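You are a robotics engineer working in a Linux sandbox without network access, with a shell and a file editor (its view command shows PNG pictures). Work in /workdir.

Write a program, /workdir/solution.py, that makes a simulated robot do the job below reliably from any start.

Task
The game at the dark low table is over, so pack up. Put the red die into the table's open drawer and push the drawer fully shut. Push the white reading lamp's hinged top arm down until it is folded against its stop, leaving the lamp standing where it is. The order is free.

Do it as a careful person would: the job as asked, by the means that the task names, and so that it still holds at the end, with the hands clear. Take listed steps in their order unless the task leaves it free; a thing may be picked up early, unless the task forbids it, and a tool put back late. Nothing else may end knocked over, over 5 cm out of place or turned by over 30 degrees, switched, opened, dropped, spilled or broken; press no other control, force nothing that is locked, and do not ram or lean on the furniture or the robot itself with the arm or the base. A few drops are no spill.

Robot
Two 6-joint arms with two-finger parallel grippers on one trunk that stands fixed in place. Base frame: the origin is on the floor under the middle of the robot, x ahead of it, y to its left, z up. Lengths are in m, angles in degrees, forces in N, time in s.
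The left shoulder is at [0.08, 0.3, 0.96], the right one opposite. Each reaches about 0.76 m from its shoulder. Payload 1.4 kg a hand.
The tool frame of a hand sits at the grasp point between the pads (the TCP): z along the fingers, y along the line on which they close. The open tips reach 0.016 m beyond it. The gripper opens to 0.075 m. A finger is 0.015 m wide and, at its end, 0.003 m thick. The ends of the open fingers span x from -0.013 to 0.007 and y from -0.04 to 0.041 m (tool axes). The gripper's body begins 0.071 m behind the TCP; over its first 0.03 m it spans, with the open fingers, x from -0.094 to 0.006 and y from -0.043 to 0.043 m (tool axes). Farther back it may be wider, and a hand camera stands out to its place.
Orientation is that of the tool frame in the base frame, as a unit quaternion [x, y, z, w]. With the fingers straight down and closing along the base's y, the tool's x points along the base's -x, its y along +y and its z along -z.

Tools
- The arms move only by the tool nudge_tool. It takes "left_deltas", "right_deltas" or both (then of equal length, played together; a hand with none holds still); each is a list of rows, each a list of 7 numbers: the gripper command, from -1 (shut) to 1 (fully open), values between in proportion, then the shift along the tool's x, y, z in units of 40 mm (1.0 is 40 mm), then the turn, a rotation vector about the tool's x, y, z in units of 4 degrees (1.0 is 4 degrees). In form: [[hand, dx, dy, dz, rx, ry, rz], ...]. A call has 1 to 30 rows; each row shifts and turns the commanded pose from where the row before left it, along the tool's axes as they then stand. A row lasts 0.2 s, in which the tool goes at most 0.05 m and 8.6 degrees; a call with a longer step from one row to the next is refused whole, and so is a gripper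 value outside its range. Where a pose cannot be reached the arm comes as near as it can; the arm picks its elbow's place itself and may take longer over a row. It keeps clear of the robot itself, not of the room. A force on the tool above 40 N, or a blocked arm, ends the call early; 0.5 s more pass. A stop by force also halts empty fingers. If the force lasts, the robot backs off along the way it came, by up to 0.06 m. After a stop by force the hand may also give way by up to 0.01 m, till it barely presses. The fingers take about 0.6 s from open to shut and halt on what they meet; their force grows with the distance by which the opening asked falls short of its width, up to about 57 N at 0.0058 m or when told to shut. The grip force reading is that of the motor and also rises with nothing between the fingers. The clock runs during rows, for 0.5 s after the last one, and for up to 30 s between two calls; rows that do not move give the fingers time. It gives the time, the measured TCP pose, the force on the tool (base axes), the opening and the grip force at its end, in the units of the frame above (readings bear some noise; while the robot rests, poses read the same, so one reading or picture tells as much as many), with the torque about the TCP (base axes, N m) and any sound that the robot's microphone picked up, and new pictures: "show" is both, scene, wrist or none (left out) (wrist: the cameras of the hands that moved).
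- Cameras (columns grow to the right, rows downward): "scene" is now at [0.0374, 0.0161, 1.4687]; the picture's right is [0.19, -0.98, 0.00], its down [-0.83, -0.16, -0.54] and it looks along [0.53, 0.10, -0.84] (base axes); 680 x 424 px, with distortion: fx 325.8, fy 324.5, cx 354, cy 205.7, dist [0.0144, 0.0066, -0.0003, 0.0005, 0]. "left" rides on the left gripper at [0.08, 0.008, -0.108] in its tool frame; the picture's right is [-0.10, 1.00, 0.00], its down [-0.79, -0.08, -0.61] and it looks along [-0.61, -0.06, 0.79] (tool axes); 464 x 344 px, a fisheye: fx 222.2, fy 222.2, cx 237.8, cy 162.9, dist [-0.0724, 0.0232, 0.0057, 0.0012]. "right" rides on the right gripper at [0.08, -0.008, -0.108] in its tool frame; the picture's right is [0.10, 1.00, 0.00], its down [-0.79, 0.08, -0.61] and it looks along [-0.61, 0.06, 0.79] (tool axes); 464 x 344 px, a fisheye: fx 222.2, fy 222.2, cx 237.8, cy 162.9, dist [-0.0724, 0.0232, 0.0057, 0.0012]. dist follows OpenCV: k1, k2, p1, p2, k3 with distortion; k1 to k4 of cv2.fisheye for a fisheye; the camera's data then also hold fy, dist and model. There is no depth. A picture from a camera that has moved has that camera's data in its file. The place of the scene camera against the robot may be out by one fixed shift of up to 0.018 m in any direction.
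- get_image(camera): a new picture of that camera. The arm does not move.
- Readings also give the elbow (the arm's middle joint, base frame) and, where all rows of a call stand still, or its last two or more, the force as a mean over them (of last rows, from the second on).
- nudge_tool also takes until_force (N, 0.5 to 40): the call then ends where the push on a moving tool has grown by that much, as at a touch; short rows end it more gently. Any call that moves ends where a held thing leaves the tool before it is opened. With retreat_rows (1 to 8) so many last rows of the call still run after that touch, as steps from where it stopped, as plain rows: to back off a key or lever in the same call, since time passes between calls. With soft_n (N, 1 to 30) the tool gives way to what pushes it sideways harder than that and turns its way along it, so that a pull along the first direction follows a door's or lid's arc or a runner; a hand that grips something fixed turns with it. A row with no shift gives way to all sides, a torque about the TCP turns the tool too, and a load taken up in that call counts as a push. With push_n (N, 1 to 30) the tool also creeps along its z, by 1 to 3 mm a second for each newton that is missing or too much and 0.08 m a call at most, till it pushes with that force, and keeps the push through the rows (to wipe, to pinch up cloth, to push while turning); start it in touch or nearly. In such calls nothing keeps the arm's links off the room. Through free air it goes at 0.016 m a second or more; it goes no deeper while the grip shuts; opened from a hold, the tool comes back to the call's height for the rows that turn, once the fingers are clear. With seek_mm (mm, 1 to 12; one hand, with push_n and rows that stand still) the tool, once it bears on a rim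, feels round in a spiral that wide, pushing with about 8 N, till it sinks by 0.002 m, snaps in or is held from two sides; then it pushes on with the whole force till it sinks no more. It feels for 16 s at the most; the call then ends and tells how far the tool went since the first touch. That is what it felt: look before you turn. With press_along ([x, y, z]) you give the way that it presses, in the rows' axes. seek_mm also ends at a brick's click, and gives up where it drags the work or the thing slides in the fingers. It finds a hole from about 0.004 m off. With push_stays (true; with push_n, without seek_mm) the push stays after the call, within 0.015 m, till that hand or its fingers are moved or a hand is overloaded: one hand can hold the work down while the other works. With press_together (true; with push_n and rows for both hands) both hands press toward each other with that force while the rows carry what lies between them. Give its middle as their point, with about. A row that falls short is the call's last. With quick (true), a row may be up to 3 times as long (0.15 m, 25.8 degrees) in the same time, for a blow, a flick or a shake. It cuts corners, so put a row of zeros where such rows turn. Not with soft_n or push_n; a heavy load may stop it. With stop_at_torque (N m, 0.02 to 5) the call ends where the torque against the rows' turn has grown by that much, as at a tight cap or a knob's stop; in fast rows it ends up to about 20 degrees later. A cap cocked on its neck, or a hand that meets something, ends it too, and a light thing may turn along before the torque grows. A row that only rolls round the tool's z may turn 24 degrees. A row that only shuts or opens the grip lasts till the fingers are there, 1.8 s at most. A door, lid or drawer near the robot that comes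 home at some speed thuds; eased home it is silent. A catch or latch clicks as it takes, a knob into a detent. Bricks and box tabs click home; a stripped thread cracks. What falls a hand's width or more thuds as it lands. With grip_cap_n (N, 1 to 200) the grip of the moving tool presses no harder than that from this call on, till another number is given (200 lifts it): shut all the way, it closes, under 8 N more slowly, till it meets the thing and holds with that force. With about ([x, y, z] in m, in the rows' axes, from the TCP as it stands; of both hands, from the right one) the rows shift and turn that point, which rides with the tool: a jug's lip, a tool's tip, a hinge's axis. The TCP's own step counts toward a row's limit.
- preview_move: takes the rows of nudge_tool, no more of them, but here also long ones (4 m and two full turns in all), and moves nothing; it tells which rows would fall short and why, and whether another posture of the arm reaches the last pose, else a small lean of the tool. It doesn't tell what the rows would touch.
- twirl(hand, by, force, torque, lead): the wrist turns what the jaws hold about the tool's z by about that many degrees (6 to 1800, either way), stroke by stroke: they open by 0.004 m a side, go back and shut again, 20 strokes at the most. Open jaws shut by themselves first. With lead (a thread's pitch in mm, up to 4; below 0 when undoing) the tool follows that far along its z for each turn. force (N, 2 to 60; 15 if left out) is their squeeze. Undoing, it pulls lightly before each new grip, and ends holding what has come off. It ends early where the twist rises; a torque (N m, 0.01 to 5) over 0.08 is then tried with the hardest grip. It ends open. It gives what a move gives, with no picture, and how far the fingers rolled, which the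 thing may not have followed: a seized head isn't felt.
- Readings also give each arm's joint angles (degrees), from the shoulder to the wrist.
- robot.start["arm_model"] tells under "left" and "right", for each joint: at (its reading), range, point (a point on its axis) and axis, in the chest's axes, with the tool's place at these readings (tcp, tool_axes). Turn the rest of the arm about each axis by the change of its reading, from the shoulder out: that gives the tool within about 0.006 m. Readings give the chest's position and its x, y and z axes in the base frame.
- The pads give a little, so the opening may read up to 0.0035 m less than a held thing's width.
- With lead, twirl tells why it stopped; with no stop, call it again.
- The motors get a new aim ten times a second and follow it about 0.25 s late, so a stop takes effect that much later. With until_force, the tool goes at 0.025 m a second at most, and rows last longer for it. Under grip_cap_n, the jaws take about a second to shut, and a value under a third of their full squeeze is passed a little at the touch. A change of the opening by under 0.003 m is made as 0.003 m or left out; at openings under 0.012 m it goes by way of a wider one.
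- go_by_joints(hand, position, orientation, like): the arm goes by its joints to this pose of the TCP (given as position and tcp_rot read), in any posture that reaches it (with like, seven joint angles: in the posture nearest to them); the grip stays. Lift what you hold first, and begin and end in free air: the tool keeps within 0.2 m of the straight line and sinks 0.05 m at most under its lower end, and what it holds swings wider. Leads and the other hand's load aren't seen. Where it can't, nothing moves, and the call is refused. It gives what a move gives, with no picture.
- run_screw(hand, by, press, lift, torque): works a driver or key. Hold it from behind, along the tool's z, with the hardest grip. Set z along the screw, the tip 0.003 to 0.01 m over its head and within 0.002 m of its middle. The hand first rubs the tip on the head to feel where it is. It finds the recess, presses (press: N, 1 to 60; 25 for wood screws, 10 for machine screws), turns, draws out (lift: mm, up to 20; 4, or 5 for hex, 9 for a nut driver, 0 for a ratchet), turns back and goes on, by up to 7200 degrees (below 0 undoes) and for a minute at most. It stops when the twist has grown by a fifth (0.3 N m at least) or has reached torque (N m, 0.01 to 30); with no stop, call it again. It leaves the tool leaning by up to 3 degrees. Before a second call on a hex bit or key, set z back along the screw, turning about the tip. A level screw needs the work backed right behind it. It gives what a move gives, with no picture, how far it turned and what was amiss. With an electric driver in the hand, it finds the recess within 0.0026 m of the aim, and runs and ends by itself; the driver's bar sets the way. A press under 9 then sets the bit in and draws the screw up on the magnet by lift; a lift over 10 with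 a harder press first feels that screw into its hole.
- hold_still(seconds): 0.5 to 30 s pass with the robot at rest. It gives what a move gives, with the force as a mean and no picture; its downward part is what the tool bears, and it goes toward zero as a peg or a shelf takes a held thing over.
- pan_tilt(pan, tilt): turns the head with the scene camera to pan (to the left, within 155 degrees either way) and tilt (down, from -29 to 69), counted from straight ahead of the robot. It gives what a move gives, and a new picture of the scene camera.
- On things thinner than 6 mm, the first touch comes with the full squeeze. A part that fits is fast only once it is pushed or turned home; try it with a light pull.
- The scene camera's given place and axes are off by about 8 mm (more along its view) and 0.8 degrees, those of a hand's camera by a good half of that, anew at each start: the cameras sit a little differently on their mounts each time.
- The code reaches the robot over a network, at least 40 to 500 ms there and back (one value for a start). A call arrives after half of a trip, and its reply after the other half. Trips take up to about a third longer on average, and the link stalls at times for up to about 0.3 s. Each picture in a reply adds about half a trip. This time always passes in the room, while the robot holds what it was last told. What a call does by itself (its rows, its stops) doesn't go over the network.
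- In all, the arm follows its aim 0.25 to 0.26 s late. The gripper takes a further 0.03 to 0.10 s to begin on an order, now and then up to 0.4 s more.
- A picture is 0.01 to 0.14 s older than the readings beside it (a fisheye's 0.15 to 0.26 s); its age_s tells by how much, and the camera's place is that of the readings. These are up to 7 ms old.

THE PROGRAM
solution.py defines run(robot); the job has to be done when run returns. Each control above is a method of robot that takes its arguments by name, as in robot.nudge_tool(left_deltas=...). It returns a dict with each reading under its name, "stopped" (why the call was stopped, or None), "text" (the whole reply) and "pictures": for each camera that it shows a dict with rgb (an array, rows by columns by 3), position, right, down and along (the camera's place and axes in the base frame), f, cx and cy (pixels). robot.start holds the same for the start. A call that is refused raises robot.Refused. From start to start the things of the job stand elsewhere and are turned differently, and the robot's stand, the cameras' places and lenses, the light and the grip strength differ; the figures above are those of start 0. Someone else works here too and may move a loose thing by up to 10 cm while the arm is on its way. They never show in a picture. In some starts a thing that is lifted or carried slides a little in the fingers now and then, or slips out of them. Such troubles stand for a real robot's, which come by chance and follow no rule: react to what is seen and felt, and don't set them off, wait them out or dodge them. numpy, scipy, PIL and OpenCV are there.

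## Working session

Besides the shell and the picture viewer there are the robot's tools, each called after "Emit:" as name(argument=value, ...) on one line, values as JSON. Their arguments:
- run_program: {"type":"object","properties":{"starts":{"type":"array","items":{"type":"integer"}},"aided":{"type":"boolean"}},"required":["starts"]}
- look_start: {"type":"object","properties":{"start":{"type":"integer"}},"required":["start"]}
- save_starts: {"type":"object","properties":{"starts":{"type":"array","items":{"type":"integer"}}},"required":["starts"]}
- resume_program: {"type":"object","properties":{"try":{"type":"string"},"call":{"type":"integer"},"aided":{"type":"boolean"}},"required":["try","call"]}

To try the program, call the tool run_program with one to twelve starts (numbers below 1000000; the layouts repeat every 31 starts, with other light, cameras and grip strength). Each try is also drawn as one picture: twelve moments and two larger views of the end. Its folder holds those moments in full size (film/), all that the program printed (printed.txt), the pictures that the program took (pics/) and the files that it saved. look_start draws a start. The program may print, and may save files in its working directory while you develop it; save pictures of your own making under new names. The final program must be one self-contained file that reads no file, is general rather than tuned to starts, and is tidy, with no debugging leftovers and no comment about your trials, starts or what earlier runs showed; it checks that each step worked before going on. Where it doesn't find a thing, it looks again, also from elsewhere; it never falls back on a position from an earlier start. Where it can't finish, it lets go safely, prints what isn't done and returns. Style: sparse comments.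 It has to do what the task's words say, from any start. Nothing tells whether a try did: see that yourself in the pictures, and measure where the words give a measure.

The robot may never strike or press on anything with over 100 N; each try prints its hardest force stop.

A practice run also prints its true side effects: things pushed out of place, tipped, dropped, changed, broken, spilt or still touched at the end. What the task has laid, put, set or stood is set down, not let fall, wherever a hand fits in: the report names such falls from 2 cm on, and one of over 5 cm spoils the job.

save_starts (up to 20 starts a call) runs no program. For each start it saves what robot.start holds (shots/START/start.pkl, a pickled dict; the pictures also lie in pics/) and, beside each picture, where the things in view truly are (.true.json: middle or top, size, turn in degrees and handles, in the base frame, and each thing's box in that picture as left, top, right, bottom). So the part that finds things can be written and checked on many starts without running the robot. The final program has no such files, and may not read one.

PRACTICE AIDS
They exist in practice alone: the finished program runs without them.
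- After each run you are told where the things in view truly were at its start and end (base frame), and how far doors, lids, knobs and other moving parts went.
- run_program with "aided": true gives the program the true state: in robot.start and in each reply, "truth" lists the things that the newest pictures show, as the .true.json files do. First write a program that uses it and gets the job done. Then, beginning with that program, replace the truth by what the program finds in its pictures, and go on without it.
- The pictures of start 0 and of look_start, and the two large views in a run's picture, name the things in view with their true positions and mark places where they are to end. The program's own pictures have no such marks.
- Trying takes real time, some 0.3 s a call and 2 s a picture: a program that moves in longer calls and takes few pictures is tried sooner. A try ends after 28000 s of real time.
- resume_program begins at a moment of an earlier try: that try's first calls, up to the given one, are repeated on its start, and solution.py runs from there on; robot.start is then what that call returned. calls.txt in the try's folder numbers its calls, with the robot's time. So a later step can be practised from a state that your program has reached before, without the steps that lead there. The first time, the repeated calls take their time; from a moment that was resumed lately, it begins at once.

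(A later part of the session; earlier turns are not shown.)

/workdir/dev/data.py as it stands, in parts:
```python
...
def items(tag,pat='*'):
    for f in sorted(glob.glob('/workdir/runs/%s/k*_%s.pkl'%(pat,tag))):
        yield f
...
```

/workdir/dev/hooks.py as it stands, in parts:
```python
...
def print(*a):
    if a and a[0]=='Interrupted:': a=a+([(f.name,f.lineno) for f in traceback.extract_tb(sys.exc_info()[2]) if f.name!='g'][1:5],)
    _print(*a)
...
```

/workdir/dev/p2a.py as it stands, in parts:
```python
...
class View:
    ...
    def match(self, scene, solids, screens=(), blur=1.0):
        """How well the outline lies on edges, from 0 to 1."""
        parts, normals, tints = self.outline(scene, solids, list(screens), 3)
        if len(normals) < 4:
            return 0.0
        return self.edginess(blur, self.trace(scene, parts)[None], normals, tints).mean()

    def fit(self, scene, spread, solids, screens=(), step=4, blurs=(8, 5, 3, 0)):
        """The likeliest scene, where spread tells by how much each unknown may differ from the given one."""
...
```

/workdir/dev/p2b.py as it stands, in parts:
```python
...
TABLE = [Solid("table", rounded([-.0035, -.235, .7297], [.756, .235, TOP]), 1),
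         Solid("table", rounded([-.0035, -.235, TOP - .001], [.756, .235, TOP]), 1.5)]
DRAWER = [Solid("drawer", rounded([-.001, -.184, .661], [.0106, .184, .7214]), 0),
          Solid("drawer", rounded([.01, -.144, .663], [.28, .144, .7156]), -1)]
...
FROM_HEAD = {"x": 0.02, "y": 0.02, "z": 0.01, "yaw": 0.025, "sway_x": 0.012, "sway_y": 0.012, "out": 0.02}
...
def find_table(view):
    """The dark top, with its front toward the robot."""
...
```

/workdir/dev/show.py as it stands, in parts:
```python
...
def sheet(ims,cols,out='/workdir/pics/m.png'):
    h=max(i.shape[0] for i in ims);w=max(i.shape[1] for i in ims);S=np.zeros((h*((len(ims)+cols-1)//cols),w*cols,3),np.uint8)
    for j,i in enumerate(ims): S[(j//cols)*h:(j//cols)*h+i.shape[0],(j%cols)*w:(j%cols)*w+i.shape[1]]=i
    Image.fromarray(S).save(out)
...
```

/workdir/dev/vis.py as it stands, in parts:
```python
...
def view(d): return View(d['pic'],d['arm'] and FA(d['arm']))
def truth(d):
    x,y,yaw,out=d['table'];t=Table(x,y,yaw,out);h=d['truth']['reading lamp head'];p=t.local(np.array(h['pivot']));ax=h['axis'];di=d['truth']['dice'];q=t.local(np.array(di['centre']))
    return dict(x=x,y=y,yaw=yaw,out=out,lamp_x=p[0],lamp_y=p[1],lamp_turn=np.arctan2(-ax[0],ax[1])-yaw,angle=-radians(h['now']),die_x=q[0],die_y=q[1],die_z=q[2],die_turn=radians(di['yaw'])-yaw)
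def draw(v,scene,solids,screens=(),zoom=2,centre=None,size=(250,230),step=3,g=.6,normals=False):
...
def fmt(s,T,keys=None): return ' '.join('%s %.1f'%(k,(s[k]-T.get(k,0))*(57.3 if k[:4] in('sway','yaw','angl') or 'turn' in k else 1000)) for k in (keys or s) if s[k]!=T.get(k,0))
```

```bash
cd /workdir/dev; cat p2b.py
```

```text
# ---- Finding the things

BRIGHT = (0.45, 0.62, 0.64)
LAMP = [Solid("lamp", rounded([-.085, -.06, TOP], [.0407, .06, .7755], .018, .005), 2, BRIGHT),
        Solid("lamp", rounded([.0107, -.0117, .77], [.0146, .0117, 1.0485], .003), 2, BRIGHT),
        Solid("head", rounded([-.1985, -.0173, -.0052], [0, .0173, .0052], .006, .003), 2, BRIGHT),
        Solid("head", rounded([-.0066, -.0066, -.0164], [.0066, .0066, .0164], .0066)[:, [0, 2, 1]], 2, BRIGHT)]
TABLE = [Solid("table", rounded([-.0035, -.235, .7297], [.756, .235, TOP]), 1),
         Solid("table", rounded([-.0035, -.235, TOP - .001], [.756, .235, TOP]), 1.5)]
DRAWER = [Solid("drawer", rounded([-.001, -.184, .661], [.0106, .184, .7214]), 0),
          Solid("drawer", rounded([.01, -.144, .663], [.28, .144, .7156]), -1)]
CUBE = [Solid("die", rounded([-DIE / 2] * 3, [DIE / 2] * 3, .002, .002), 2)]
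FINGER = [np.array([(.005, 0, .0154), (.005, .0033, .0154), (-.003, 0, .0154), (-.003, .001, .0154), (.005, 0, -.06),
                    (.005, .0212, -.06), (-.06, 0, -.06), (-.06, .001, -.06)]),
          np.array([(.005, 0, -.003), (.005, .0016, -.003), (0, 0, -.003), (.005, .02, -.036), (.005, .0283, -.06),
                    (.005, 0, -.06), (0, 0, -.06)])]
FINGERS = [Solid(frame, part * [1, side, 1], 3) for frame, side in (("finger", 1), ("other finger", -1))
           for part in FINGER]
PALM = [Solid("hand", rounded([-.1, -.08, -.2], [.012, .08, -.058]), 4)]
HAND = FINGERS + PALM

# Colours: blur, shade and the shade's spread.
WOOD = 1.5, (-0.71, 0.55, 0.3), (0.3, 0.2, 0.2)
PLASTIC = 1.0, (0.62, 0.06, 0.13), (0.3, 0.25, 0.25)
CORK = 1.5, (0.36, 0.33, 0.49), (0.25, 0.15, 0.15)
FAR_RED = 1.2, (0.2, 1.0, 0.14), (0.35, 0.25, 0.15)
NEAR_RED = 2.5, (-0.25, 1.2, 0.11), (0.5, 0.35, 0.18)

# By how much the unknowns may be off.
MOUNT = {"mount_x": 0.003, "mount_y": 0.003, "mount_z": 0.007}
FROM_HEAD = {"x": 0.02, "y": 0.02, "z": 0.01, "yaw": 0.025, "sway_x": 0.012, "sway_y": 0.012, "out": 0.02}
FROM_HAND = {"x": 0.012, "y": 0.012, "z": 0.007, "sway_x": 0.05, "sway_y": 0.05, "sway_z": 0.05}
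LAMP_LOOSE = {"lamp_x": 0.012, "lamp_y": 0.012, "lamp_turn": 0.1, "angle": 0.09}
LAMP_TIGHT = {"lamp_x": 0.004, "lamp_y": 0.004, "lamp_turn": 0.025, "angle": 0.025}


def likeness(view, blur, shade, spread):
    """Shades are logarithms of brightness, of red over green and of green over blue, relative to the room's grey."""
    logs = np.log(cv2.GaussianBlur(view.rgb, (0, 0), blur) + 2)
    grey = np.median(logs[(np.ptp(logs, axis=2) < 0.4) & (logs.min(2) > 3.2)], 0)
    shades = (logs - grey) @ [[1, 1, 0], [0, -1, 1], [0, 0, -1]]
    return np.float32(np.exp(-0.5 * (((shades - shade) / spread) ** 2).sum(-1)))


def from_above(view, colour, scene, xs, ys, z):
    pixels = view.pixels(moved(view.frames(scene)["table"], grid(xs, ys, [z]))).reshape(len(xs), len(ys), 2)
    return view.sample(likeness(view, *colour), pixels) * view.within(pixels)


def find_oblong(view, colour, scene, xs, ys, z, half, rim):
    """Middle and turn of the level oblong that has most of this colour in it and least around it."""
    plan, cell = from_above(view, colour, scene, xs, ys, z), xs[1] - xs[0]
    reach = int((np.hypot(*half) + rim) / cell)
    span = np.arange(-reach, reach + 1) * cell
    options = []
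    for turn in radians(np.arange(0, 180, 3)):
        beyond = (abs(grid(span, span) @ turn_z(turn)[:2, :2]) - half).max(1)
        inside, around = beyond < 0, (beyond >= 0) & (beyond < rim)
        kernel = (inside / inside.sum() - 0.6 * around / around.sum()).reshape(len(span), -1)
        scores = cv2.filter2D(plan, -1, kernel, borderType=cv2.BORDER_CONSTANT)
        i, j = np.unravel_index(scores.argmax(), scores.shape)
        options.append((-scores.max(), np.array([xs[i], ys[j]]), turn))
    return cheapest(options)


def find_table(view):
    """The dark top, with its front toward the robot."""
    middle, yaw = find_oblong(view, WOOD, {}, np.arange(-.2, 1.6, .01), np.arange(-1.2, 1.2, .01), TOP,
                              (0.38, 0.235), 0.05)
    yaw -= np.pi * (turn_z(yaw)[:2, 0] @ middle < 0)
    x, y = middle - 0.377 * turn_z(yaw)[:2, 0]
    return {"x": x, "y": y, "yaw": yaw}


def find_drawer(view, scene, blur):
    guesses = [{**scene, "out": out} for out in np.arange(0, 0.25, 0.002 * blur)]
    return max(guesses, key=lambda guess: view.match(guess, DRAWER, TABLE, blur))


def find_lamp(view, scene):
    """The white base on the top, then the turn and the angle at which the head stands over it."""
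    middle, side = find_oblong(view, PLASTIC, scene, np.arange(0, .756, .005), np.arange(-.235, .235, .005), 0.772,
                               (0.063, 0.06), 0.02)
    guesses = []
    for quarter, aside, angle in radians(grid([0, 90, 180, 270], [-8, 0, 8], np.arange(-18, 88, 4))):
        turn = (side + quarter + aside + np.pi) % (2 * np.pi) - np.pi
        x, y = middle + 0.022 * turn_z(turn)[:2, 0]
        guesses.append({**scene, "lamp_x": x, "lamp_y": y, "lamp_turn": turn, "angle": angle})
    return view.fit(max(guesses, key=lambda guess: view.match(guess, LAMP, blur=3)), LAMP_LOOSE, LAMP)


def find_die(view, colour, scene, spots):
    """The spot with a red patch of the die's size on it, or None."""
    frames, red = view.frames(scene), likeness(view, *colour)
    seen = moved(frames["table"], spots)
    pixels, size = view.pixels(seen)[:, None], view.picture["f"] * DIE / np.linalg.norm(seen, axis=1)
    ring = size[:, None, None] * turn_z(radians(np.arange(0, 360, 30)))[:, :2, 0]
    score = view.sample(red, pixels + 0.25 * ring).mean(1) - np.quantile(view.sample(red, pixels + 1.2 * ring), .7, 1)
    score *= view.within(pixels[:, 0]) & ~hidden(frames, seen, TABLE + LAMP + DRAWER[:1], 1)
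    return spots[score.argmax()] if score.max() > 0.3 else None


def die_spots(out):
    """Wherever the die may lie on the top or in the drawer."""
    top = grid(np.arange(0, .756, .005), np.arange(-.232, .235, .004), [TOP + DIE / 2])
    drawer = grid(np.arange(.038, .3, .004) - out, np.arange(-.128, .13, .004), [DRAWER_FLOOR + DIE / 2])
    return np.vstack([top, drawer])


class Eyes:
    """seen is the scene as the head's camera has it. The hands' cameras tell where the table is for the arms."""

    def __init__(self, robot):
        self.robot, self.mounts = robot, {}
        self.seen = self.table = self.lamp = self.die = None

    def head_view(self):
        return View(self.robot.get_image(camera="scene")["pictures"]["scene"])

    def hand_view(self, arm):
        table, lamp = self.table, self.lamp
        scene = {"x": table.origin[0], "y": table.origin[1], "yaw": table.yaw, "out": table.out,
                 "lamp_x": lamp.place[0], "lamp_y": lamp.place[1], "lamp_turn": lamp.turn, "angle": lamp.angle}
        return View(arm.picture(), arm), {**scene, **self.mounts[arm]}

    def see_mount(self, arm):
        """Learn from the fingers in its picture how the camera sits on the hand."""
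        self.mounts[arm] = View(arm.picture(), arm).fit({}, MOUNT, FINGERS, PALM, 3, (5, 3, 0))

    def survey(self):
        for pan, tilt in ((0, 46), (-35, 40), (35, 40), (0, 55), (-70, 46), (70, 46)):
            guess = find_table(View(self.robot.pan_tilt(pan=pan, tilt=tilt)["pictures"]["scene"]))
            x, y, _ = Table(**guess, out=0).world(np.array([0.12, 0, 0]))
            self.robot.pan_tilt(pan=float(np.clip(np.degrees(np.arctan2(y, x)), -90, 90)), tilt=tilt)
            view = self.head_view()
            try:
                seen = view.fit(find_drawer(view, find_table(view), 4), FROM_HEAD, TABLE + DRAWER)
                seen = view.fit(find_lamp(view, seen), {**FROM_HEAD, **LAMP_LOOSE}, LAMP + TABLE + DRAWER, blurs=(3, 0))
            except Trouble:
                continue
            if view.match(seen, TABLE + DRAWER, LAMP) > 0.45 and view.match(seen, LAMP) > 0.55:
                self.seen, self.table = seen, Table(seen["x"], seen["y"], seen["yaw"], seen["out"])
                self.lamp = Lamp(self.table, seen)
                return
        raise Trouble("the table with the lamp is not to be seen")

    def see_lamp(self):
        view = self.head_view()
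        seen = view.fit({**self.seen, "angle": min(self.lamp.angle, FOLDED)}, LAMP_LOOSE, LAMP)
        if view.match(seen, LAMP) < 0.55:
            seen = find_lamp(view, self.seen)
        if view.match(seen, LAMP) < 0.55:
            raise Trouble("the lamp is not to be seen")
        self.seen, self.lamp = seen, Lamp(self.table, seen)

    def sight_lamp(self, arm):
        view, scene = self.hand_view(arm)
        scene = view.fit(scene, {**FROM_HAND, **LAMP_TIGHT}, LAMP + TABLE + DRAWER, HAND)
        if view.match(scene, LAMP, HAND) < 0.45:
            raise Trouble("the lamp is not where it was")
        lamp, sighted = self.lamp, Lamp(Table(scene["x"], scene["y"], scene["yaw"], 0), scene)
        self.table.origin[:2] += (sighted.pivot - lamp.pivot)[:2]
        lamp.place[2], lamp.turn, lamp.angle = PIVOT + scene["z"], sighted.turn, sighted.angle

    def sight_table(self, arm):
        view, scene = self.hand_view(arm)
        scene = view.fit(scene, {**FROM_HAND, "out": 0.004}, TABLE + DRAWER + LAMP, HAND)
        if view.match(scene, TABLE + DRAWER, LAMP + HAND) < 0.4:
            raise Trouble("the table is not clear to see")
        self.table.origin[:2], self.table.out = (scene["x"], scene["y"]), scene["out"]
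        return view, scene

    def see_die(self):
        self.die = find_die(self.head_view(), FAR_RED, self.seen, die_spots(self.table.out))

    def sight_die(self, arm, reach):
        """Find the die within reach of where it was and fit a cube to it, its pips left out."""
        view, scene = self.hand_view(arm)
        around = np.arange(-reach, reach + 1e-6, 0.003)
        spot = find_die(view, NEAR_RED, scene, self.die + grid(around, around, [-.006, 0, .006]))
        if spot is None:
            raise Trouble("the die is not where it was")
        plain = cv2.GaussianBlur(view.rgb, (0, 0), 0.6)
        view.rgb = cv2.morphologyEx(plain, cv2.MORPH_OPEN, cv2.getStructuringElement(cv2.MORPH_ELLIPSE, (7, 7)))
        size = min(reach / 3, 0.008)
        x, y, z = spot if reach > 0.01 else self.die
        spread = {"die_x": size, "die_y": size, "die_z": size / 2, "die_turn": 0.25}
        fits = [view.fit({**scene, "die_x": x, "die_y": y, "die_z": self.die[2], "die_turn": turn},
                         spread, CUBE, HAND, 2, (3, 2)) for turn in radians([0, 30, 60])]
        best = max(fits, key=lambda fit: view.match(fit, CUBE, HAND))
        self.die = np.array([best["die_x"], best["die_y"], best["die_z"]])
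        return self.table.world(self.die)

    def see_drawer(self):
        """In the shadow under the top the front is hard to make out, so there the felt place counts."""
        out = find_drawer(self.head_view(), self.seen, 1)["out"]
        self.table.out = out if out > 0.04 else min(out, self.table.out)

    def free_side(self):
        """The side of the drawer away from the coaster that lies in it."""
        xs, ys = np.arange(0.06 - self.table.out, 0.01, 0.005), np.arange(-0.12, 0.121, 0.005)
        return -1 if (from_above(self.head_view(), CORK, self.seen, xs, ys, DRAWER_FLOOR) * ys).sum() > 0 else 1
```

```bash
cd /workdir/dev; cat p3.py
```

```text
# ---- Plans

HOLD_AT, HALFWAY, BEYOND, CARRY = 0.176, radians(60), radians(4), 0.018
FEET = np.r_[np.arange(0.04, -0.06, -0.01), np.arange(-0.06, -0.3, -0.02)]
ON_DIE = np.array([-0.002, 0.0, 0.008])
# Views for a hand's camera in the table's frame: near, highest and lowest point, and slant.
ON_DRAWER = [(-.03, 0, .835), (.2, 0, TOP), (-.1, 0, .66)], 0.0
INTO_DRAWER = [(-.1, 0, .78), (.12, 0, .68), (-.08, 0, .7)], radians(68)
OVER_TOP = [[(.1, y, .9), (.4, y, TOP), (.05, y, TOP)] for y in (0.1, -0.15)]


def plan_fold(arms, lamp, end):
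    """The arm, its heading, where the head lies in its fingers, and their tilt at each angle of the head."""
    angles = np.linspace(lamp.angle, end, 12)
    tilts = radians(np.arange(25.0, 93.0))
    angle, tilt = grid(angles, tilts).T
    points = np.array([lamp.on_head(HOLD_AT, a) for a in angles]).repeat(len(tilts), 0)
    options = []
    for arm in arms:
        for aside, shallow in grid(radians([0, -4, 4, -8, 8, -12, 12, -17, 17, -22, 22]), [0, 0.004]):
            axes = tool_axes(lamp.yaw + aside, tilt)
            hold = np.array([0, 0, 0.008 + shallow])
            q = inverse(arm.name, points - axes @ hold, axes)
            before = inverse(arm.name, points - axes @ hold - 0.05 * axes[:, :, 2], axes)
            good = (tilt > angle - radians(22)) & workable(arm.name, q, 0.035, 0.03) & (joint_room(before) > 0.03)
            cost = tilt + 1.2 * np.maximum(radians(24) - q[:, 2], 0) + 0.5 * abs(q[:, 4])
            cost += 5 * np.maximum(0.12 - joint_room(q), 0)
            cost = np.where(good, cost, np.inf).reshape(len(angles), -1)
            total = 2.5 * abs(aside) + 30 * shallow + cost[-1].min() + 0.4 * cost.min(1).mean()
            options.append((total, arm, lamp.yaw + aside, hold, angles, tilts[cost.argmin(1)]))
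    return cheapest(options)


def fold_loads(lamp, angle, torque):
    """Forces at the grip with this torque about the hinge, from those that aim into the base to flatter ones."""
    grip = HOLD_AT * np.array([np.cos(angle), -np.sin(angle)])
    lines = np.c_[FEET, 0 * FEET + TOP - PIVOT] - grip
    ahead, up = lines.T * torque / (grip[1] * lines[:, 0] - grip[0] * lines[:, 1])
    return (np.c_[-ahead, 0 * up, up] @ turn_z(lamp.yaw).T)[(-20 < up) & (up < 0)]


def plan_view(arm, heading, near, highest, lowest, boxes, slant=0.0):
    """A posture close to near whose picture spans from highest to lowest, seen at a slant from straight down."""
    aside, back, high, tilt = grid(radians(np.arange(-45, 46, 15)), np.arange(-.05, .25, .03),
                                   np.arange(0, .2, .025), radians(np.arange(0, 65, 5))).T
    axes = tool_axes(heading + aside, tilt)
    tcp = near - back[:, None] * turn_z(heading + aside)[:, :, 0] + high[:, None] * UP
    q = inverse(arm.name, tcp, axes)
    good = workable(arm.name, q, OPENING, 0.08) & (clearance(arm.name, q, OPENING, boxes) > 0.045)
    sights = np.array([highest, lowest])[:, None] - tcp - axes @ CAMERA
    upper, lower = np.arctan2((sights * turn_z(heading + aside)[:, :, 0]).sum(-1), -sights[..., 2])
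    cost = 0.6 * abs(upper - slant) + 0.2 * abs(aside) + np.linalg.norm(tcp - near, axis=1)
    cost += 3 * np.maximum(tilt - lower, 0) + 3 * np.maximum(upper - tilt - radians(45), 0)
    cost[~good] = np.inf
    return cost.min(), arm, q[cost.argmin()]


def plan_lamp_view(arm, lamp, boxes):
    base = lamp.on_head(0.09, 0) + (TOP - PIVOT) * UP
    return plan_view(arm, lamp.yaw, lamp.on_head(HOLD_AT, lamp.angle), lamp.on_head(0.1, lamp.angle), base, boxes)


def plan_pick(arm, die, boxes):
    toward = np.arctan2(die[1] - 0.3 * SIDE[arm.name], die[0] - 0.06)
    aside, tilt = grid(radians(np.arange(-90, 91, 10)), radians(np.arange(0, 50, 4))).T
    axes = tool_axes(toward + aside, tilt)
    cost = abs(tilt - radians(8)) + 0.1 * abs(aside)
    for rise in (0.0, 0.03, 0.07):
        q = inverse(arm.name, die + rise * UP - axes @ ON_DIE, axes)
        room = clearance(arm.name, q, 0.05, boxes)
        cost += 15 * np.maximum(0.03 - room, 0)
        cost[~workable(arm.name, q, 0.05, 0.15) | (room < 0.004)] = np.inf
    return cost.min(), axes[cost.argmin()]


def plan_place(arm, table, side, boxes):
    """Where in the drawer the die goes, and how the hand stands for it."""
    x, y, aside, tilt, roll = grid(np.arange(-.06, -.02, .006), side * np.array([.015, .04, .07]),
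                                   radians(np.arange(-60, 61, 15)), radians(np.arange(25, 61, 5)),
                                   radians(np.arange(-45, 46, 15))).T
    axes = tool_axes(table.yaw + aside, tilt, roll)
    spots = table.world(np.c_[x, y, 0 * x + DRAWER_FLOOR + DIE / 2])
    cost = 0.1 * abs(aside) + 0.3 * abs(roll) + 3 * abs(abs(y) - 0.055)
    room = np.full(len(x), 0.016)
    for rise in (0.0, 0.04, 0.08, 0.11):
        q = inverse(arm.name, spots + rise * UP - axes @ ON_DIE, axes)
        good = (joint_room(q) > 0.12) & (room > 0)
        good[good] = workable(arm.name, q[good], 0.03)
        room[good] = np.minimum(room[good], clearance(arm.name, q[good], 0.03, boxes))
        room[~good] = 0
    cost = np.where(room > 0, cost + 60 * (0.016 - room), np.inf)
    return cost.min(), spots[cost.argmin()], axes[cost.argmin()]


def push_pose(table, x, y, aside, roll, first, last):
    """The hand with its fingers' end at x before the drawer; it levels out to get under the table's edge."""
    tilt = first + (last - first) * np.clip((x + 0.09) / (DRAWER_FACE + 0.09), 0, 1)
    axes = tool_axes(table.yaw + aside, tilt, roll)
    return table.world(np.stack(np.broadcast_arrays(x, y, 0.683), -1)) - axes @ TIP, axes


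def plan_push(arms, table, boxes):
    """The arm and the way to hold it that is stiffest against the drawer and clear of the table."""
    choices = grid([-.1, -.05, 0, .05, .1], radians(np.arange(-45, 46, 15)), radians([-100, -80, 80, 100]),
                   radians([20, 30, 40, 50, 60, 75]), radians([55, 62, 68, 75, 82]))
    options = []
    for arm in arms:
        ways, room, lag = choices, np.full(len(choices), 0.012), np.zeros(len(choices))
        for x in np.linspace(DRAWER_FACE + 0.004, DRAWER_FACE - table.out - 0.035, 6):
            tcp, axes = push_pose(table, x, *ways.T)
            q = inverse(arm.name, tcp, axes)
            good = joint_room(q) > 0.15
            good[good] = workable(arm.name, q[good], 0)
            ways, q = ways[good], q[good]
            room = np.minimum(room[good], clearance(arm.name, q, 0, boxes, 6))
            pushed = q + give(arm.name, q, 12 * table.axes[:, 0])
            lag = np.maximum(lag[good], np.linalg.norm(forward(arm.name, pushed)[0] - tcp[good], axis=1))
            lag[~workable(arm.name, pushed, 0, 0)] += 0.05
        y, aside, _, first, last = ways.T
        cost = 0.004 * abs(aside) + 0.003 * abs(last - first) + 0.01 * abs(y) + 0.3 * lag - room
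        options += [(c, arm, way) for c, way in zip(np.where(room > 0, cost, np.inf), ways)]
    return cheapest(options)


def plan_relay(arm, arms, table, boxes):
    """A place on the top that both hands reach."""
    spots = table.world(grid([0.04, 0.08], [0.03, 0.08, 0.13], [TOP + DIE / 2]))
    spot = cheapest([(sum(plan_pick(a, s, boxes)[0] for a in arms), s) for s in spots])[0]
    return spot, plan_pick(arm, spot, boxes)[1]


def plan_carry(arm, table, goal, axes, boxes):
    """Level steps to goal, straight or by way of the table's front."""
    turn = Rotation.from_matrix(axes @ arm.axes.T).as_rotvec()
    _, y, z = table.local(arm.tcp)
    options = []
    for detour, via in enumerate([(arm.tcp + goal) / 2, table.world(np.array([table.local(goal)[0], y, z]))]):
        tcps = np.vstack([between(arm.tcp, via, 0.05)[1:], between(via, goal, 0.05)[1:]])
        for hurry in (1, 0.5, 2):
            share = np.linspace(0, 1, len(tcps) + 1)[1:, None] ** hurry
            frames = Rotation.from_rotvec(share * turn).as_matrix() @ arm.axes
            q = inverse(arm.name, tcps, frames)
            room = min(clearance(arm.name, q, DIE, boxes).min(), 0.03)
            if workable(arm.name, q, DIE, 0.03).all() and room > 0:
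                options.append((0.003 * detour + 0.001 * (hurry != 1) - room, tcps, frames))
    return cheapest(options)
```

```bash
cd /workdir/dev; cat p4.py hooks.py
```

```text
# ---- The job

class Job(Eyes):
    def __init__(self, robot):
        super().__init__(robot)
        self.arms = [Arm(robot, name) for name in SIDE]
        self.busy = self.sighted = None
        self.hinge, self.pushed_from = 0.5, -np.inf
        self.over_drawer = self.home = False

    def prepare(self):
        for arm in self.arms:
            arm.stow()
            self.see_mount(arm)
        self.survey()

    def room(self):
        return self.table.boxes() + self.table.drawer_boxes() + self.lamp.boxes()

    def go(self, arm, goal, gap):
        if self.busy is not arm:
            self.withdraw()
        self.busy, arm.gap = arm, gap
        arm.travel(goal, self.room())

    def look(self, arms, points, slant=0.0):
        points = self.table.world(np.array(points))
        arm, posture = cheapest(plan_view(a, self.table.yaw, *points, self.room(), slant) for a in arms)
        self.go(arm, posture, OPENING)
        return self.sight_table(arm)

    def withdraw(self):
        """Let go, draw the fingers back and put the arm to rest."""
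        arm = self.busy
        if arm is None:
            return
        if arm.gap == 0 and arm.width > 0.008:
            arm.move(arm.tcp, arm.axes, 0.01)
            arm.grip(min(arm.width + 0.025, OPENING))
        ways = [arm.tcp + 0.05 * d / np.linalg.norm(d) for d in (-arm.axes[:, 2], UP - arm.axes[:, 2], UP)]
        q = inverse(arm.name, np.array(ways), arm.axes)
        room = np.minimum(clearance(arm.name, q, arm.gap, self.room()), 0.04) - [0, 0.005, 0.01]
        room[~workable(arm.name, q, arm.gap, 0.02)] = -1
        if room.max() > 0:
            arm.move(arm.aim[0] + ways[room.argmax()] - arm.tcp)
        arm.travel(arm.rest_posture(), self.room())
        self.busy = None
        arm.restate()

    def lamp_folded(self):
        """The head is on its stop when a firm push has brought it no farther."""
        self.see_lamp()
        return FOLDED - radians(3) < self.lamp.angle < self.pushed_from + radians(1)

    def fold_lamp(self):
        """Hold the head by its sides and push it down: halfway, or from there on to its stop."""
        lamp, start = self.lamp, self.lamp.angle
        end = HALFWAY if start < HALFWAY - radians(15) else FOLDED
        lamp.angle = min(lamp.angle, end - radians(1))
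        arm = plan_fold(self.arms, lamp, end)[0]
        if self.sighted is not arm:
            self.go(*cheapest([plan_lamp_view(arm, lamp, self.room())]), OPENING)
            self.sight_lamp(arm)
            lamp.angle = min(lamp.angle, end - radians(1))
        _, heading, hold, angles, tilts = plan_fold([arm], lamp, end)

        def pose(angle):
            axes = tool_axes(heading, np.interp(angle, angles, tilts))
            return lamp.on_head(HOLD_AT, angle) - axes @ hold, axes

        self.sighted = None
        tcp, axes = pose(lamp.angle)
        self.go(arm, inverse(arm.name, tcp - 0.05 * axes[:, 2], axes)[0], OPENING)
        arm.settle(tcp - 0.05 * axes[:, 2], axes, 0.005)
        self.check_lamp(arm)
        arm.settle(*pose(lamp.angle))
        arm.grip(0, 18 if end < FOLDED else 30)
        if not 0.028 < arm.width < 0.044:
            raise Trouble("the fingers missed the lamp's head")
        self.sighted = arm
        self.turn_head(arm, pose, hold, end + BEYOND * (end == FOLDED))
        self.pushed_from = start
        arm.move(arm.tcp, arm.axes, 0.012)
        arm.grip(OPENING)

    def turn_head(self, arm, pose, hold, end):
        """Lead the head along its arc. The force aims at the base, so that the lamp stays standing."""
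        lamp = self.lamp
        lead = lamp.angle_of(arm.tcp + arm.axes @ hold) - lamp.angle
        first = goal = lamp.angle
        torque = sliding = 0.7 * self.hinge
        for _ in range(60):
            now = lamp.angle_of(arm.tcp + arm.axes @ hold) - lead
            lamp.angle = min(now, FOLDED)
            torque = np.clip(torque + 3 * (goal - now), 0.2, 3.0)
            if now > goal - radians(1) > first:
                sliding = self.hinge = torque
            if now > end or torque >= 3.0 or (now > FOLDED - radians(5) and torque > sliding + 0.9):
                break
            goal = now + np.clip(end + radians(1) - now, radians(2), radians(4))
            loads = fold_loads(lamp, min(goal + lead, FOLDED), torque)
            aims = [loaded(arm.name, *pose(goal + lead), load) for load in loads]
            lags = np.array([np.linalg.norm(aim[0] - arm.tcp) for aim in aims])
            if not aims or lags.min() > MOST_LAG + 0.006:
                break
            arm.move(*aims[np.maximum(lags, MOST_LAG).argmin()], 0.01)

    def die_inside(self):
        self.see_die()
        for points, slant in [INTO_DRAWER, ON_DRAWER] + [(points, 0.0) for points in OVER_TOP]:
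            if self.die is None:
                with suppress(Trouble):
                    view, scene = self.look(self.arms, points, slant)
                    self.die = find_die(view, FAR_RED, scene, die_spots(self.table.out))
        self.withdraw()
        if self.die is not None:
            return self.die[2] < TOP
        if not self.over_drawer:
            raise Trouble("the die is not to be seen")
        print("The die left the fingers in the drawer, but it is out of sight there.")
        return True

    def put_die(self):
        """Take the die to the drawer, or to where the other hand can take it on."""
        table, lamp = self.table, self.lamp.boxes()
        side = self.free_side()
        picks = {arm: plan_pick(arm, table.world(self.die), lamp)[0] for arm in self.arms}
        costs = {arm: picks[arm] + plan_place(arm, table, side, self.room())[0] for arm in self.arms}
        direct = np.isfinite(min(costs.values()))
        arm = cheapest((costs[a] if direct else picks[a], a) for a in self.arms)[0]
        self.look([arm], *ON_DRAWER)
        spot, axes = plan_place(arm, table, side, self.room())[1:] if direct else plan_relay(arm, self.arms, table, lamp)
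        self.pick(arm)
        taken = arm.tcp + arm.axes @ ON_DIE, arm.axes
        try:
            self.carry(arm, spot, axes, taken[0][2])
        except Trouble:
            if self.holds(arm):
                self.carry(arm, *taken, taken[0][2])
            raise

    def pick(self, arm):
        self.over_drawer = False
        die = self.table.world(self.die)
        axes = plan_pick(arm, die, self.lamp.boxes())[1]
        self.go(arm, inverse(arm.name, die + 0.07 * UP - axes @ ON_DIE, axes)[0], 0.05)
        for rise, reach in (0.07, 0.036), (0.03, 0.009):
            arm.settle(die + rise * UP - axes @ ON_DIE, axes, 0.004)
            die = self.sight_die(arm, reach)
        spot = die - axes @ ON_DIE
        for rise in (0.02, 0.014, 0.014):
            arm.settle(spot + rise * UP, axes)
            arm.sink(spot, axes)
            miss = (self.sight_die(arm, 0.009) - arm.tcp - arm.axes @ ON_DIE) * [1, 1, 0]
            if np.linalg.norm(miss) < 0.005:
                break
            spot = spot + miss
        arm.grip(0)

    def holds(self, arm):
        return arm.gap == 0 and 0.011 < arm.width < 0.025

    def carry(self, arm, spot, axes, level):
        """Take the die, which lay at this level, low over the top to spot and set it down there."""
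        def check():
            if not self.holds(arm):
                raise Trouble("the die is not in the fingers")

        check()
        arm.settle(np.r_[arm.tcp[:2], level + CARRY - (arm.axes @ ON_DIE)[2]], arm.axes, 0.004)
        x, y, z = self.table.local(spot)
        edge = self.table.world(np.array([max(x, 0.025), y, level + CARRY])) - axes @ ON_DIE
        for tcp, frame in zip(*plan_carry(arm, self.table, edge, axes, self.lamp.boxes())):
            check()
            arm.correct(tcp, frame, 0.015)
        check()
        self.over_drawer = z < TOP
        arm.settle(np.r_[(spot - axes @ ON_DIE)[:2], edge[2]], axes, 0.004)
        check()
        arm.sink(spot - axes @ ON_DIE, axes)
        arm.grip(0.035)
        arm.correct(arm.tcp + 0.04 * UP, axes)

    def drawer_shut(self):
        self.see_drawer()
        return self.home and self.table.out < 0.02

    def shut_drawer(self):
        """Push on the drawer's front with the shut fingers until more force takes it no farther."""
        table, self.home = self.table, False
        arm, way = plan_push(self.arms, table, table.boxes() + self.lamp.boxes())
        ahead = table.axes[:, 0]
        goal = DRAWER_FACE - table.out - 0.035
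        tcp, axes = push_pose(table, goal, *way)
        self.go(arm, inverse(arm.name, tcp, axes)[0], 0)
        arm.settle(tcp, axes, 0.003)
        bias, force, sliding, still = arm.aim[0] - tcp, 0.0, 0.0, 0
        bias -= ahead * (bias @ ahead)
        for _ in range(60):
            now = table.local(arm.tcp + arm.axes @ TIP)[0]
            table.out = np.clip(DRAWER_FACE - now, 0, table.out)
            bias = np.clip(bias + 0.5 * (push_pose(table, now, *way)[0] - arm.tcp), -0.025, 0.025)
            force = np.clip(force + 180 * (goal - now), 0, 45)
            still = still + 1 if goal - now > 0.007 else 0
            sliding = sliding if still else force
            self.home = now > DRAWER_FACE - 0.02 and still > 1
            if self.home and force > sliding + 10 or now > DRAWER_FACE + 0.035 or arm.force @ ahead < -30:
                break
            goal = now + 0.01
            aim = loaded(arm.name, *push_pose(table, goal, *way), force * ahead)
            if np.linalg.norm(aim[0] + bias - arm.tcp) > MOST_LAG:
                break
            arm.move(aim[0] + bias, aim[1], 0.008)
        arm.move(*push_pose(table, now - 0.03, *way), 0.012)

    def keep_at(self, step, done, attempts):
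        """Repeat a step until, with the arms out of the way, its work is seen to be done."""
        for left in range(attempts, -1, -1):
            try:
                self.withdraw()
                if done():
                    return True
                if left:
                    step()
            except (Trouble, self.robot.Refused) as trouble:
                print("Interrupted:", trouble)
        return False


def run(robot):
    job = Job(robot)
    try:
        job.prepare()
    except (Trouble, robot.Refused) as trouble:
        print("Nothing is done:", trouble)
        return
    job.keep_at(job.fold_lamp, job.lamp_folded, 6)
    inside = job.keep_at(job.put_die, job.die_inside, 7)
    shut = inside and job.keep_at(job.shut_drawer, job.drawer_shut, 3)
    folded = job.keep_at(job.fold_lamp, job.lamp_folded, 1)
    undone = [task for task, done in (("fold the lamp", folded), ("put the die into the drawer", inside),
                                      ("shut the drawer", shut)) if not done]
    print("Not done: " + "; ".join(undone) if undone else "Done.")


# ==== dev hooks
import pickle,sys,traceback
_S=dict(n=0,T={},tag='x',arm=None,lines=[])
def _truth():
    T=_S['T']
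    if 'low table drawer' not in T or 'reading lamp head' not in T: return None
    dr=T['low table drawer'];X=-np.array(dr['axis']);X/=np.linalg.norm(X);o=np.mean(dr['handles'],0)+X*dr['now'];t=Table(o[0],o[1],np.arctan2(X[1],X[0]),dr['now'])
    h=T['reading lamp head'];p=t.local(np.array(h['pivot']));ax=h['axis']
    return t,Lamp(t,dict(lamp_x=p[0],lamp_y=p[1],lamp_turn=np.arctan2(-ax[0],ax[1])-t.yaw,angle=-radians(h['now'])))
class _R:
    def __init__(s,r): s._r=r;s._up(r.start)
    def _up(s,r): _S['T'].update({x['name']:x for x in (r.get('truth') or [])})
    def __getattr__(s,n): return getattr(s._r,n)
    def get_image(s,camera):
        r=s._r.get_image(camera=camera);s._up(r);_S['n']+=1;j=_S['job'];a=[x for x in j.arms if x.name==camera]
        f=sys._getframe(1);tags=[]
        while f: tags.append(f.f_code.co_name);f=f.f_back
        tag=[t for t in tags if t[:3] in('see','sig','che','sur','fre')][0]
        est=j.table and dict(table=(*j.table.origin[:2],j.table.yaw,j.table.out),lamp=(j.lamp.place.copy(),j.lamp.turn,j.lamp.angle),die=j.die,seen=j.seen,mount=a and j.mounts.get(a[0]))
        pickle.dump(dict(tag=tag,pics=r['pictures'],truth=dict(_S['T']),est=est,arm=a and (a[0].name,a[0].tcp,a[0].axes,a[0].width) or None),open('k%03d_%s.pkl'%(_S['n'],tag.replace('_','')),'wb'))
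        return r
def _mm(v): return (np.array(v)*1000).round().astype(int).tolist()
def _wrap(name,after):
    f=getattr(Job,name)
    def g(s,*a,**k):
        r=f(s,*a,**k);after(s,*a);return r
    setattr(Job,name,g)
def _lamp(tag):
    def p(s,*a):
        T=_truth();l=s.lamp;t='%s ang %.1f turn %.1f at %s'%(tag,np.degrees(l.angle),np.degrees(l.turn),_mm(l.place-PIVOT*UP))
        if T: t+=' | true %.1f %.1f %s griperr %s'%(np.degrees(T[1].angle),np.degrees(T[1].turn),_mm(T[1].place[:2]),_mm((l.on_head(.176,l.angle)-T[1].on_head(.176,T[1].angle))@T[0].axes))
        print(t)
    return p
def _table(s,*a):
    T=_truth();print('table',_mm(s.table.origin[:2]),'out',_mm(s.table.out),T and ('err',_mm((s.table.origin-T[0].origin)@T[0].axes),'yaw %.1f'%np.degrees(s.table.yaw-T[0].yaw),_mm(T[0].out)) or '','home',s.home)
def _die(s,*a):
    T=_truth();d=_S['T'].get('dice')
    print('die',s.die is not None and _mm(s.die),T and d and s.die is not None and ('err',_mm((s.table.world(s.die)-d['centre'])@T[0].axes)) or '',a and ('tcp',_mm((a[0].tcp+a[0].axes@ON_DIE-s.table.world(s.die))@s.table.axes)) or '')
if not hasattr(Job,'check_lamp'): Job.check_lamp=lambda s,arm:s.hand_view(arm)
def check_lamp(s,arm,f=Job.check_lamp): return f(s,arm)
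Job.check_lamp=check_lamp
_wrap('see_lamp',_lamp('see'));_wrap('sight_lamp',_lamp('sight'));_wrap('turn_head',lambda s,arm,pose,hold,end:print(' pushed to %.1f hinge %.2f lag %.0f'%(np.degrees(s.lamp.angle_of(arm.tcp+arm.axes@hold)),s.hinge,1000*np.linalg.norm(arm.aim[0]-arm.tcp))))
for _n in('survey','sight_table','see_drawer'): _wrap(_n,_table)
_wrap('see_die',_die);_wrap('sight_die',_die);_wrap('pick',lambda s,arm:print(' grip',arm.name,_mm(arm.width)))
_init=Job.__init__
def _i(s,r): _init(s,r);_S['job']=s
Job.__init__=_i
_print=print
def print(*a):
    if a and a[0]=='Interrupted:': a=a+([(f.name,f.lineno) for f in traceback.extract_tb(sys.exc_info()[2]) if f.name!='g'][1:5],)
    _print(*a)
_run=run
def run(robot): _run(_R(robot))
```

```bash
cd /workdir; ls runs | tail -8; cat runs/027_start22/printed.txt; ls runs/027_start22; cat dev/data.py dev/show.py dev/vis.py
```

```text
024_start2
024_start22
024_start38
025_start14
026_start38
027_start14
027_start22
027_start8
table [593, -204] out 1 ('err', [4, -11, 0], 'yaw 0.3', 120) home False
see ang 1.4 turn 2.1 at [183, -103, 0] | true 0.0 0.0 [183, -100] griperr [5, -21, -4]
sight ang 3.3 turn 1.6 at [183, -103, -6] | true 0.0 0.0 [183, -100] griperr [2, -6, -16]
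 pushed to 58.5 hinge 1.90 lag 81
see ang 56.6 turn 2.9 at [182, -102, 0] | true 55.5 1.2 [183, -100] griperr [4, -1, -2]
Interrupted: stopped in row 1 (right hand): the arm was blocked; the commanded pose is now the measured one [('fold_lamp', 988), ('turn_head', 1013), ('move', 226), ('follow', 221)]
see ang 83.4 turn -2.1 at [180, -101, 0] | true 82.6 -4.0 [181, -97] griperr [3, -2, 0]
 pushed to 90.5 hinge 1.24 lag 81
see ang 86.7 turn -2.2 at [179, -103, 0] | true 85.1 -2.4 [181, -98] griperr [5, -2, 0]
Interrupted: stopped in row 2 (right hand): the arm was blocked; the commanded pose is now the measured one [('fold_lamp', 988), ('turn_head', 1013), ('move', 226), ('follow', 221)]
see ang 86.6 turn -2.5 at [178, -103, 0] | true 85.4 -2.8 [180, -99] griperr [3, -1, 0]
Interrupted: stopped in row 2 (right hand): the arm was blocked; the commanded pose is now the measured one [('fold_lamp', 988), ('turn_head', 1013), ('move', 226), ('follow', 221)]
see ang 87.0 turn -5.5 at [172, -104, 0] | true 85.0 -5.3 [175, -98] griperr [5, -3, 0]
Interrupted: stopped in row 2 (right hand): the arm was blocked; the commanded pose is now the measured one [('fold_lamp', 988), ('turn_head', 1013), ('move', 226), ('follow', 221)]
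see ang 87.5 turn -5.7 at [172, -104, 0] | true 85.8 -5.3 [174, -99] griperr [5, -2, 0]
die [135, 80, 763] ('err', [2, 2, 0]) 
Traceback (most recent call last):
  File "solution.py", line 1205, in run
    def run(robot): _run(_R(robot))
                    ~~~~^^^^^^^^^^^
  File "solution.py", line 1145, in run
    inside = job.keep_at(job.put_die, job.die_inside, 7)
  File "solution.py", line 1131, in keep_at
    step()
    ~~~~^^
  File "solution.py", line 1033, in put_die
    side = self.free_side()
  File "solution.py", line 757, in free_side
    return -1 if (from_above(self.head_view(), CORK, self.seen, xs, ys, DRAWER_FLOOR) * ys).sum() > 0 else 1
                  ~~~~~~~~~~^^^^^^^^^^^^^^^^^^^^^^^^^^^^^^^^^^^^^^^^^^^^^^^^^^^^^^^^^
  File "solution.py", line 602, in from_above
    return view.sample(likeness(view, *colour), pixels) * view.within(pixels)
           ~~~~~~~~~~~^^^^^^^^^^^^^^^^^^^^^^^^^^^^^^^^^
  File "solution.py", line 466, in sample
    return cv2.remap(image, np.float32(pixels), None, cv2.INTER_LINEAR)
           ~~~~~~~~~^^^^^^^^^^^^^^^^^^^^^^^^^^^^^^^^^^^^^^^^^^^^^^^^^^^
cv2.error: OpenCV(4.12.0) /io/opencv/modules/imgproc/src/imgwarp.cpp:1703: error: (-215:Assertion failed) !_map1.empty() in function 'remap'

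calls.txt
film
film.png
k001_seemount.pkl
k002_seemount.pkl
k003_survey.pkl
k004_seelamp.pkl
k005_sightlamp.pkl
k006_checklamp.pkl
k007_seelamp.pkl
k008_checklamp.pkl
k009_seelamp.pkl
k010_checklamp.pkl
k011_seelamp.pkl
k012_checklamp.pkl
k013_seelamp.pkl
k014_checklamp.pkl
k015_seelamp.pkl
k016_checklamp.pkl
k017_seelamp.pkl
k018_seedie.pkl
k019_freeside.pkl
pics
printed.txt
solution.py
import glob,pickle,numpy as np
from lib0 import *
def items(tag,pat='*'):
    for f in sorted(glob.glob('/workdir/runs/%s/k*_%s.pkl'%(pat,tag))):
        yield f
def get(f):
    d=pickle.load(open(f,'rb'));d['pic']=list(d['pics'].values())[0];d['name']=f.split('/')[-2]+'/'+f.split('/')[-1][:-4]
    T=d['truth'];dr=T['low table drawer'];X=-np.array(dr['axis']);X/=np.linalg.norm(X);o=np.mean(dr['handles'],0)+X*dr['now']
    d['table']=(o[0],o[1],np.arctan2(X[1],X[0]),dr['now'])
    return d
from data import *
from PIL import Image
def gam(rgb,g=.6): return (255*(rgb/255.)**g).astype(np.uint8)
def sheet(ims,cols,out='/workdir/pics/m.png'):
    h=max(i.shape[0] for i in ims);w=max(i.shape[1] for i in ims);S=np.zeros((h*((len(ims)+cols-1)//cols),w*cols,3),np.uint8)
    for j,i in enumerate(ims): S[(j//cols)*h:(j//cols)*h+i.shape[0],(j%cols)*w:(j%cols)*w+i.shape[1]]=i
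    Image.fromarray(S).save(out)
def label(im,t):
    im=np.ascontiguousarray(im);cv2.putText(im,t,(2,12),0,.42,(0,255,255),1);return im
from show import *
import time
exec(open('/workdir/dev/p1.py').read()+open('/workdir/dev/p2a.py').read()+open('/workdir/dev/p2b.py').read())
class FA:
    def __init__(s,a): s.name,s.tcp,s.axes,s.width=a
def view(d): return View(d['pic'],d['arm'] and FA(d['arm']))
def truth(d):
    x,y,yaw,out=d['table'];t=Table(x,y,yaw,out);h=d['truth']['reading lamp head'];p=t.local(np.array(h['pivot']));ax=h['axis'];di=d['truth']['dice'];q=t.local(np.array(di['centre']))
    return dict(x=x,y=y,yaw=yaw,out=out,lamp_x=p[0],lamp_y=p[1],lamp_turn=np.arctan2(-ax[0],ax[1])-yaw,angle=-radians(h['now']),die_x=q[0],die_y=q[1],die_z=q[2],die_turn=radians(di['yaw'])-yaw)
def draw(v,scene,solids,screens=(),zoom=2,centre=None,size=(250,230),step=3,g=.6,normals=False):
    parts,n,_=v.outline(scene,solids,list(screens),step);px=v.trace(scene,parts)
    c=np.round((px.min(0)+px.max(0))/2 if centre is None else centre);o=c-np.array(size)//2
    M=np.array([[zoom,0,-o[0]*zoom],[0,zoom,-o[1]*zoom]],float)
    im=cv2.warpAffine(gam(v.picture['rgb'],g),M,(int(size[0]*zoom),int(size[1]*zoom)),flags=cv2.INTER_CUBIC)
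    for p,m in zip((px-o)*zoom,n):
        cv2.circle(im,tuple((p*16).round().astype(int)),14,(0,255,0),-1,cv2.LINE_AA,4)
        if normals: cv2.line(im,tuple(p.round().astype(int)),tuple((p+5*m).round().astype(int)),(0,255,255))
    return im[::-1,::-1].copy() if v.gap is not None else im
_M={}
def mount(f,d):
    if not d['arm']: return {}
    run=f.split('/')[-2];key=(run,d['arm'][0])
    if key not in _M:
        for g in items('rest',run):
            e=get(g)
            if e['arm'][0]==key[1]: _M[key]=view(e).fit({},MOUNT,FINGERS,PALM,3,(5,3,0))
    return _M[key]
def fmt(s,T,keys=None): return ' '.join('%s %.1f'%(k,(s[k]-T.get(k,0))*(57.3 if k[:4] in('sway','yaw','angl') or 'turn' in k else 1000)) for k in (keys or s) if s[k]!=T.get(k,0))
```

```bash
cd /workdir; cat runs/027_start14/printed.txt; cat runs/027_start8/printed.txt; tail -5 runs/027_start14/calls.txt | cut -c1-300
```

```text
table [584, -174] out 120 ('err', [15, -8, 0], 'yaw -0.5', 120) home False
see ang 0.5 turn -0.6 at [186, -97, 0] | true 0.0 0.0 [184, -100] griperr [17, -4, -2]
sight ang 0.4 turn -0.3 at [186, -97, 0] | true 0.0 0.0 [184, -100] griperr [-1, 0, -1]
 pushed to 60.7 hinge 1.37 lag 39
see ang 59.8 turn 2.0 at [186, -98, 0] | true 59.2 2.0 [186, -101] griperr [-2, -1, -1]
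 pushed to 90.8 hinge 1.34 lag 81
see ang 85.6 turn 1.5 at [185, -99, 0] | true 86.0 2.0 [184, -101] griperr [-4, -3, 0]
 pushed to 90.8 hinge 1.08 lag 85
see ang 85.5 turn 1.5 at [186, -98, 0] | true 86.0 2.0 [184, -101] griperr [-4, -3, 0]
die [35, 128, 763] ('err', [3, 1, 0]) 
table [569, -153] out 125 ('err', [-10, -4, 0], 'yaw -0.5', 120) home False
die [38, 132, 761] ('err', [-1, 4, -2]) ('tcp', [-4, -3, 70])
die [41, 130, 762] ('err', [1, 3, -1]) ('tcp', [-4, 2, 32])
die [44, 131, 761] ('err', [5, 4, -2]) ('tcp', [-2, 2, 7])
 grip right 21
die [-59, -40, 681] ('err', [-8, 0, 0]) 
table [569, -153] out 122 ('err', [-10, -4, 0], 'yaw -0.5', 122) home False
table [569, -153] out 0 ('err', [-10, -5, 0], 'yaw -0.5', 0) home True
see ang 85.5 turn 1.5 at [186, -99, 0] | true 86.0 2.0 [185, -101] griperr [-11, -3, 0]
Done.
table [475, -137] out 121 ('err', [5, 15, 0], 'yaw 0.4', 120) home False
see ang -0.3 turn 0.0 at [184, -101, 0] | true 0.0 0.0 [185, -100] griperr [4, 14, 1]
sight ang -0.4 turn 0.0 at [184, -101, -6] | true 0.0 0.0 [185, -100] griperr [0, 0, -5]
 pushed to 61.2 hinge 1.88 lag 65
see ang 62.0 turn -0.3 at [183, -101, 0] | true 60.3 -0.6 [184, -100] griperr [4, 0, -2]
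 pushed to 90.4 hinge 1.57 lag 77
see ang 86.4 turn -0.4 at [183, -101, 0] | true 86.0 -1.1 [184, -100] griperr [1, 1, 0]
 pushed to 90.6 hinge 1.19 lag 88
see ang 86.3 turn -0.5 at [183, -101, 0] | true 85.9 -1.1 [184, -100] griperr [1, 1, 0]
die [120, 92, 763] ('err', [5, 0, 0]) 
table [473, -156] out 121 ('err', [3, -4, 0], 'yaw 0.4', 120) home False
die [112, 95, 760] ('err', [-1, -2, -3]) ('tcp', [10, -3, 74])
die [114, 94, 761] ('err', [1, -2, -2]) ('tcp', [-1, 1, 29])
die [116, 94, 760] ('err', [3, -3, -3]) ('tcp', [3, 3, 3])
 grip right 15
die [-15, -44, 681] ('err', [2, -7, 0]) 
table [473, -156] out 118 ('err', [2, -4, 0], 'yaw 0.4', 116) home False
table [473, -156] out 0 ('err', [3, -4, 0], 'yaw 0.4', 0) home True
see ang 86.3 turn -0.4 at [183, -101, 0] | true 85.9 -1.1 [184, -100] griperr [3, -3, 0]
Done.
179 268.7 s nudge_tool
180 270.6 s nudge_tool
181 271.6 s go_by_joints
182 271.8 s get_image
183 272.3 s get_image
```

```bash
cd /workdir/dev; cat > h1.py <<'E'
from vis import *
d=get('/workdir/runs/027_start22/k003_survey.pkl');v=view(d);T=truth(d)
t=find_table(v);print(fmt(t,T))
for blur in (4,2,1):
    print(blur,[ '%.2f'%v.match({**t,'out':o},DRAWER,TABLE,blur) for o in np.arange(0,.2,.008)])
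s=v.fit(t,{k:x for k,x in FROM_HEAD.items() if k!='out'},TABLE);print(fmt(s,T))
for blur in (4,2,1):
    print(blur,[ '%.2f'%v.match({**s,'out':o},DRAWER,TABLE,blur) for o in np.arange(0,.2,.008)])
sheet([draw(v,{**t,'out':.12},TABLE+DRAWER,size=(400,300)),draw(v,{**s,'out':0.001},TABLE+DRAWER,size=(400,300))],2)
E
python3 h1.py
```

```text
x 21.6 y -7.4
4 ['0.00', '0.55', '0.47', '0.36', '0.25', '0.36', '0.33', '0.25', '0.19', '0.21', '0.26', '0.29', '0.29', '0.27', '0.40', '0.46', '0.41', '0.46', '0.47', '0.42', '0.41', '0.39', '0.41', '0.48', '0.46']
2 ['0.00', '0.55', '0.35', '0.25', '0.22', '0.35', '0.29', '0.22', '0.18', '0.19', '0.22', '0.27', '0.34', '0.22', '0.39', '0.58', '0.36', '0.41', '0.45', '0.33', '0.33', '0.41', '0.36', '0.48', '0.37']
1 ['0.00', '0.36', '0.27', '0.20', '0.20', '0.25', '0.23', '0.20', '0.17', '0.19', '0.20', '0.22', '0.35', '0.23', '0.34', '0.55', '0.30', '0.35', '0.43', '0.27', '0.30', '0.43', '0.36', '0.41', '0.32']
x 10.9 y -4.8 yaw 0.3 z 0.7 sway_x -0.0 sway_y -0.4
4 ['0.00', '0.53', '0.46', '0.36', '0.26', '0.37', '0.33', '0.24', '0.19', '0.22', '0.27', '0.30', '0.29', '0.30', '0.44', '0.47', '0.43', '0.48', '0.46', '0.42', '0.42', '0.39', '0.44', '0.49', '0.46']
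2 ['0.00', '0.53', '0.35', '0.26', '0.24', '0.35', '0.27', '0.20', '0.16', '0.19', '0.21', '0.27', '0.34', '0.22', '0.43', '0.58', '0.34', '0.43', '0.43', '0.31', '0.36', '0.37', '0.40', '0.46', '0.37']
1 ['0.00', '0.35', '0.26', '0.20', '0.22', '0.26', '0.21', '0.18', '0.15', '0.17', '0.17', '0.19', '0.34', '0.20', '0.31', '0.56', '0.26', '0.31', '0.39', '0.23', '0.29', '0.35', '0.36', '0.39', '0.33']
```

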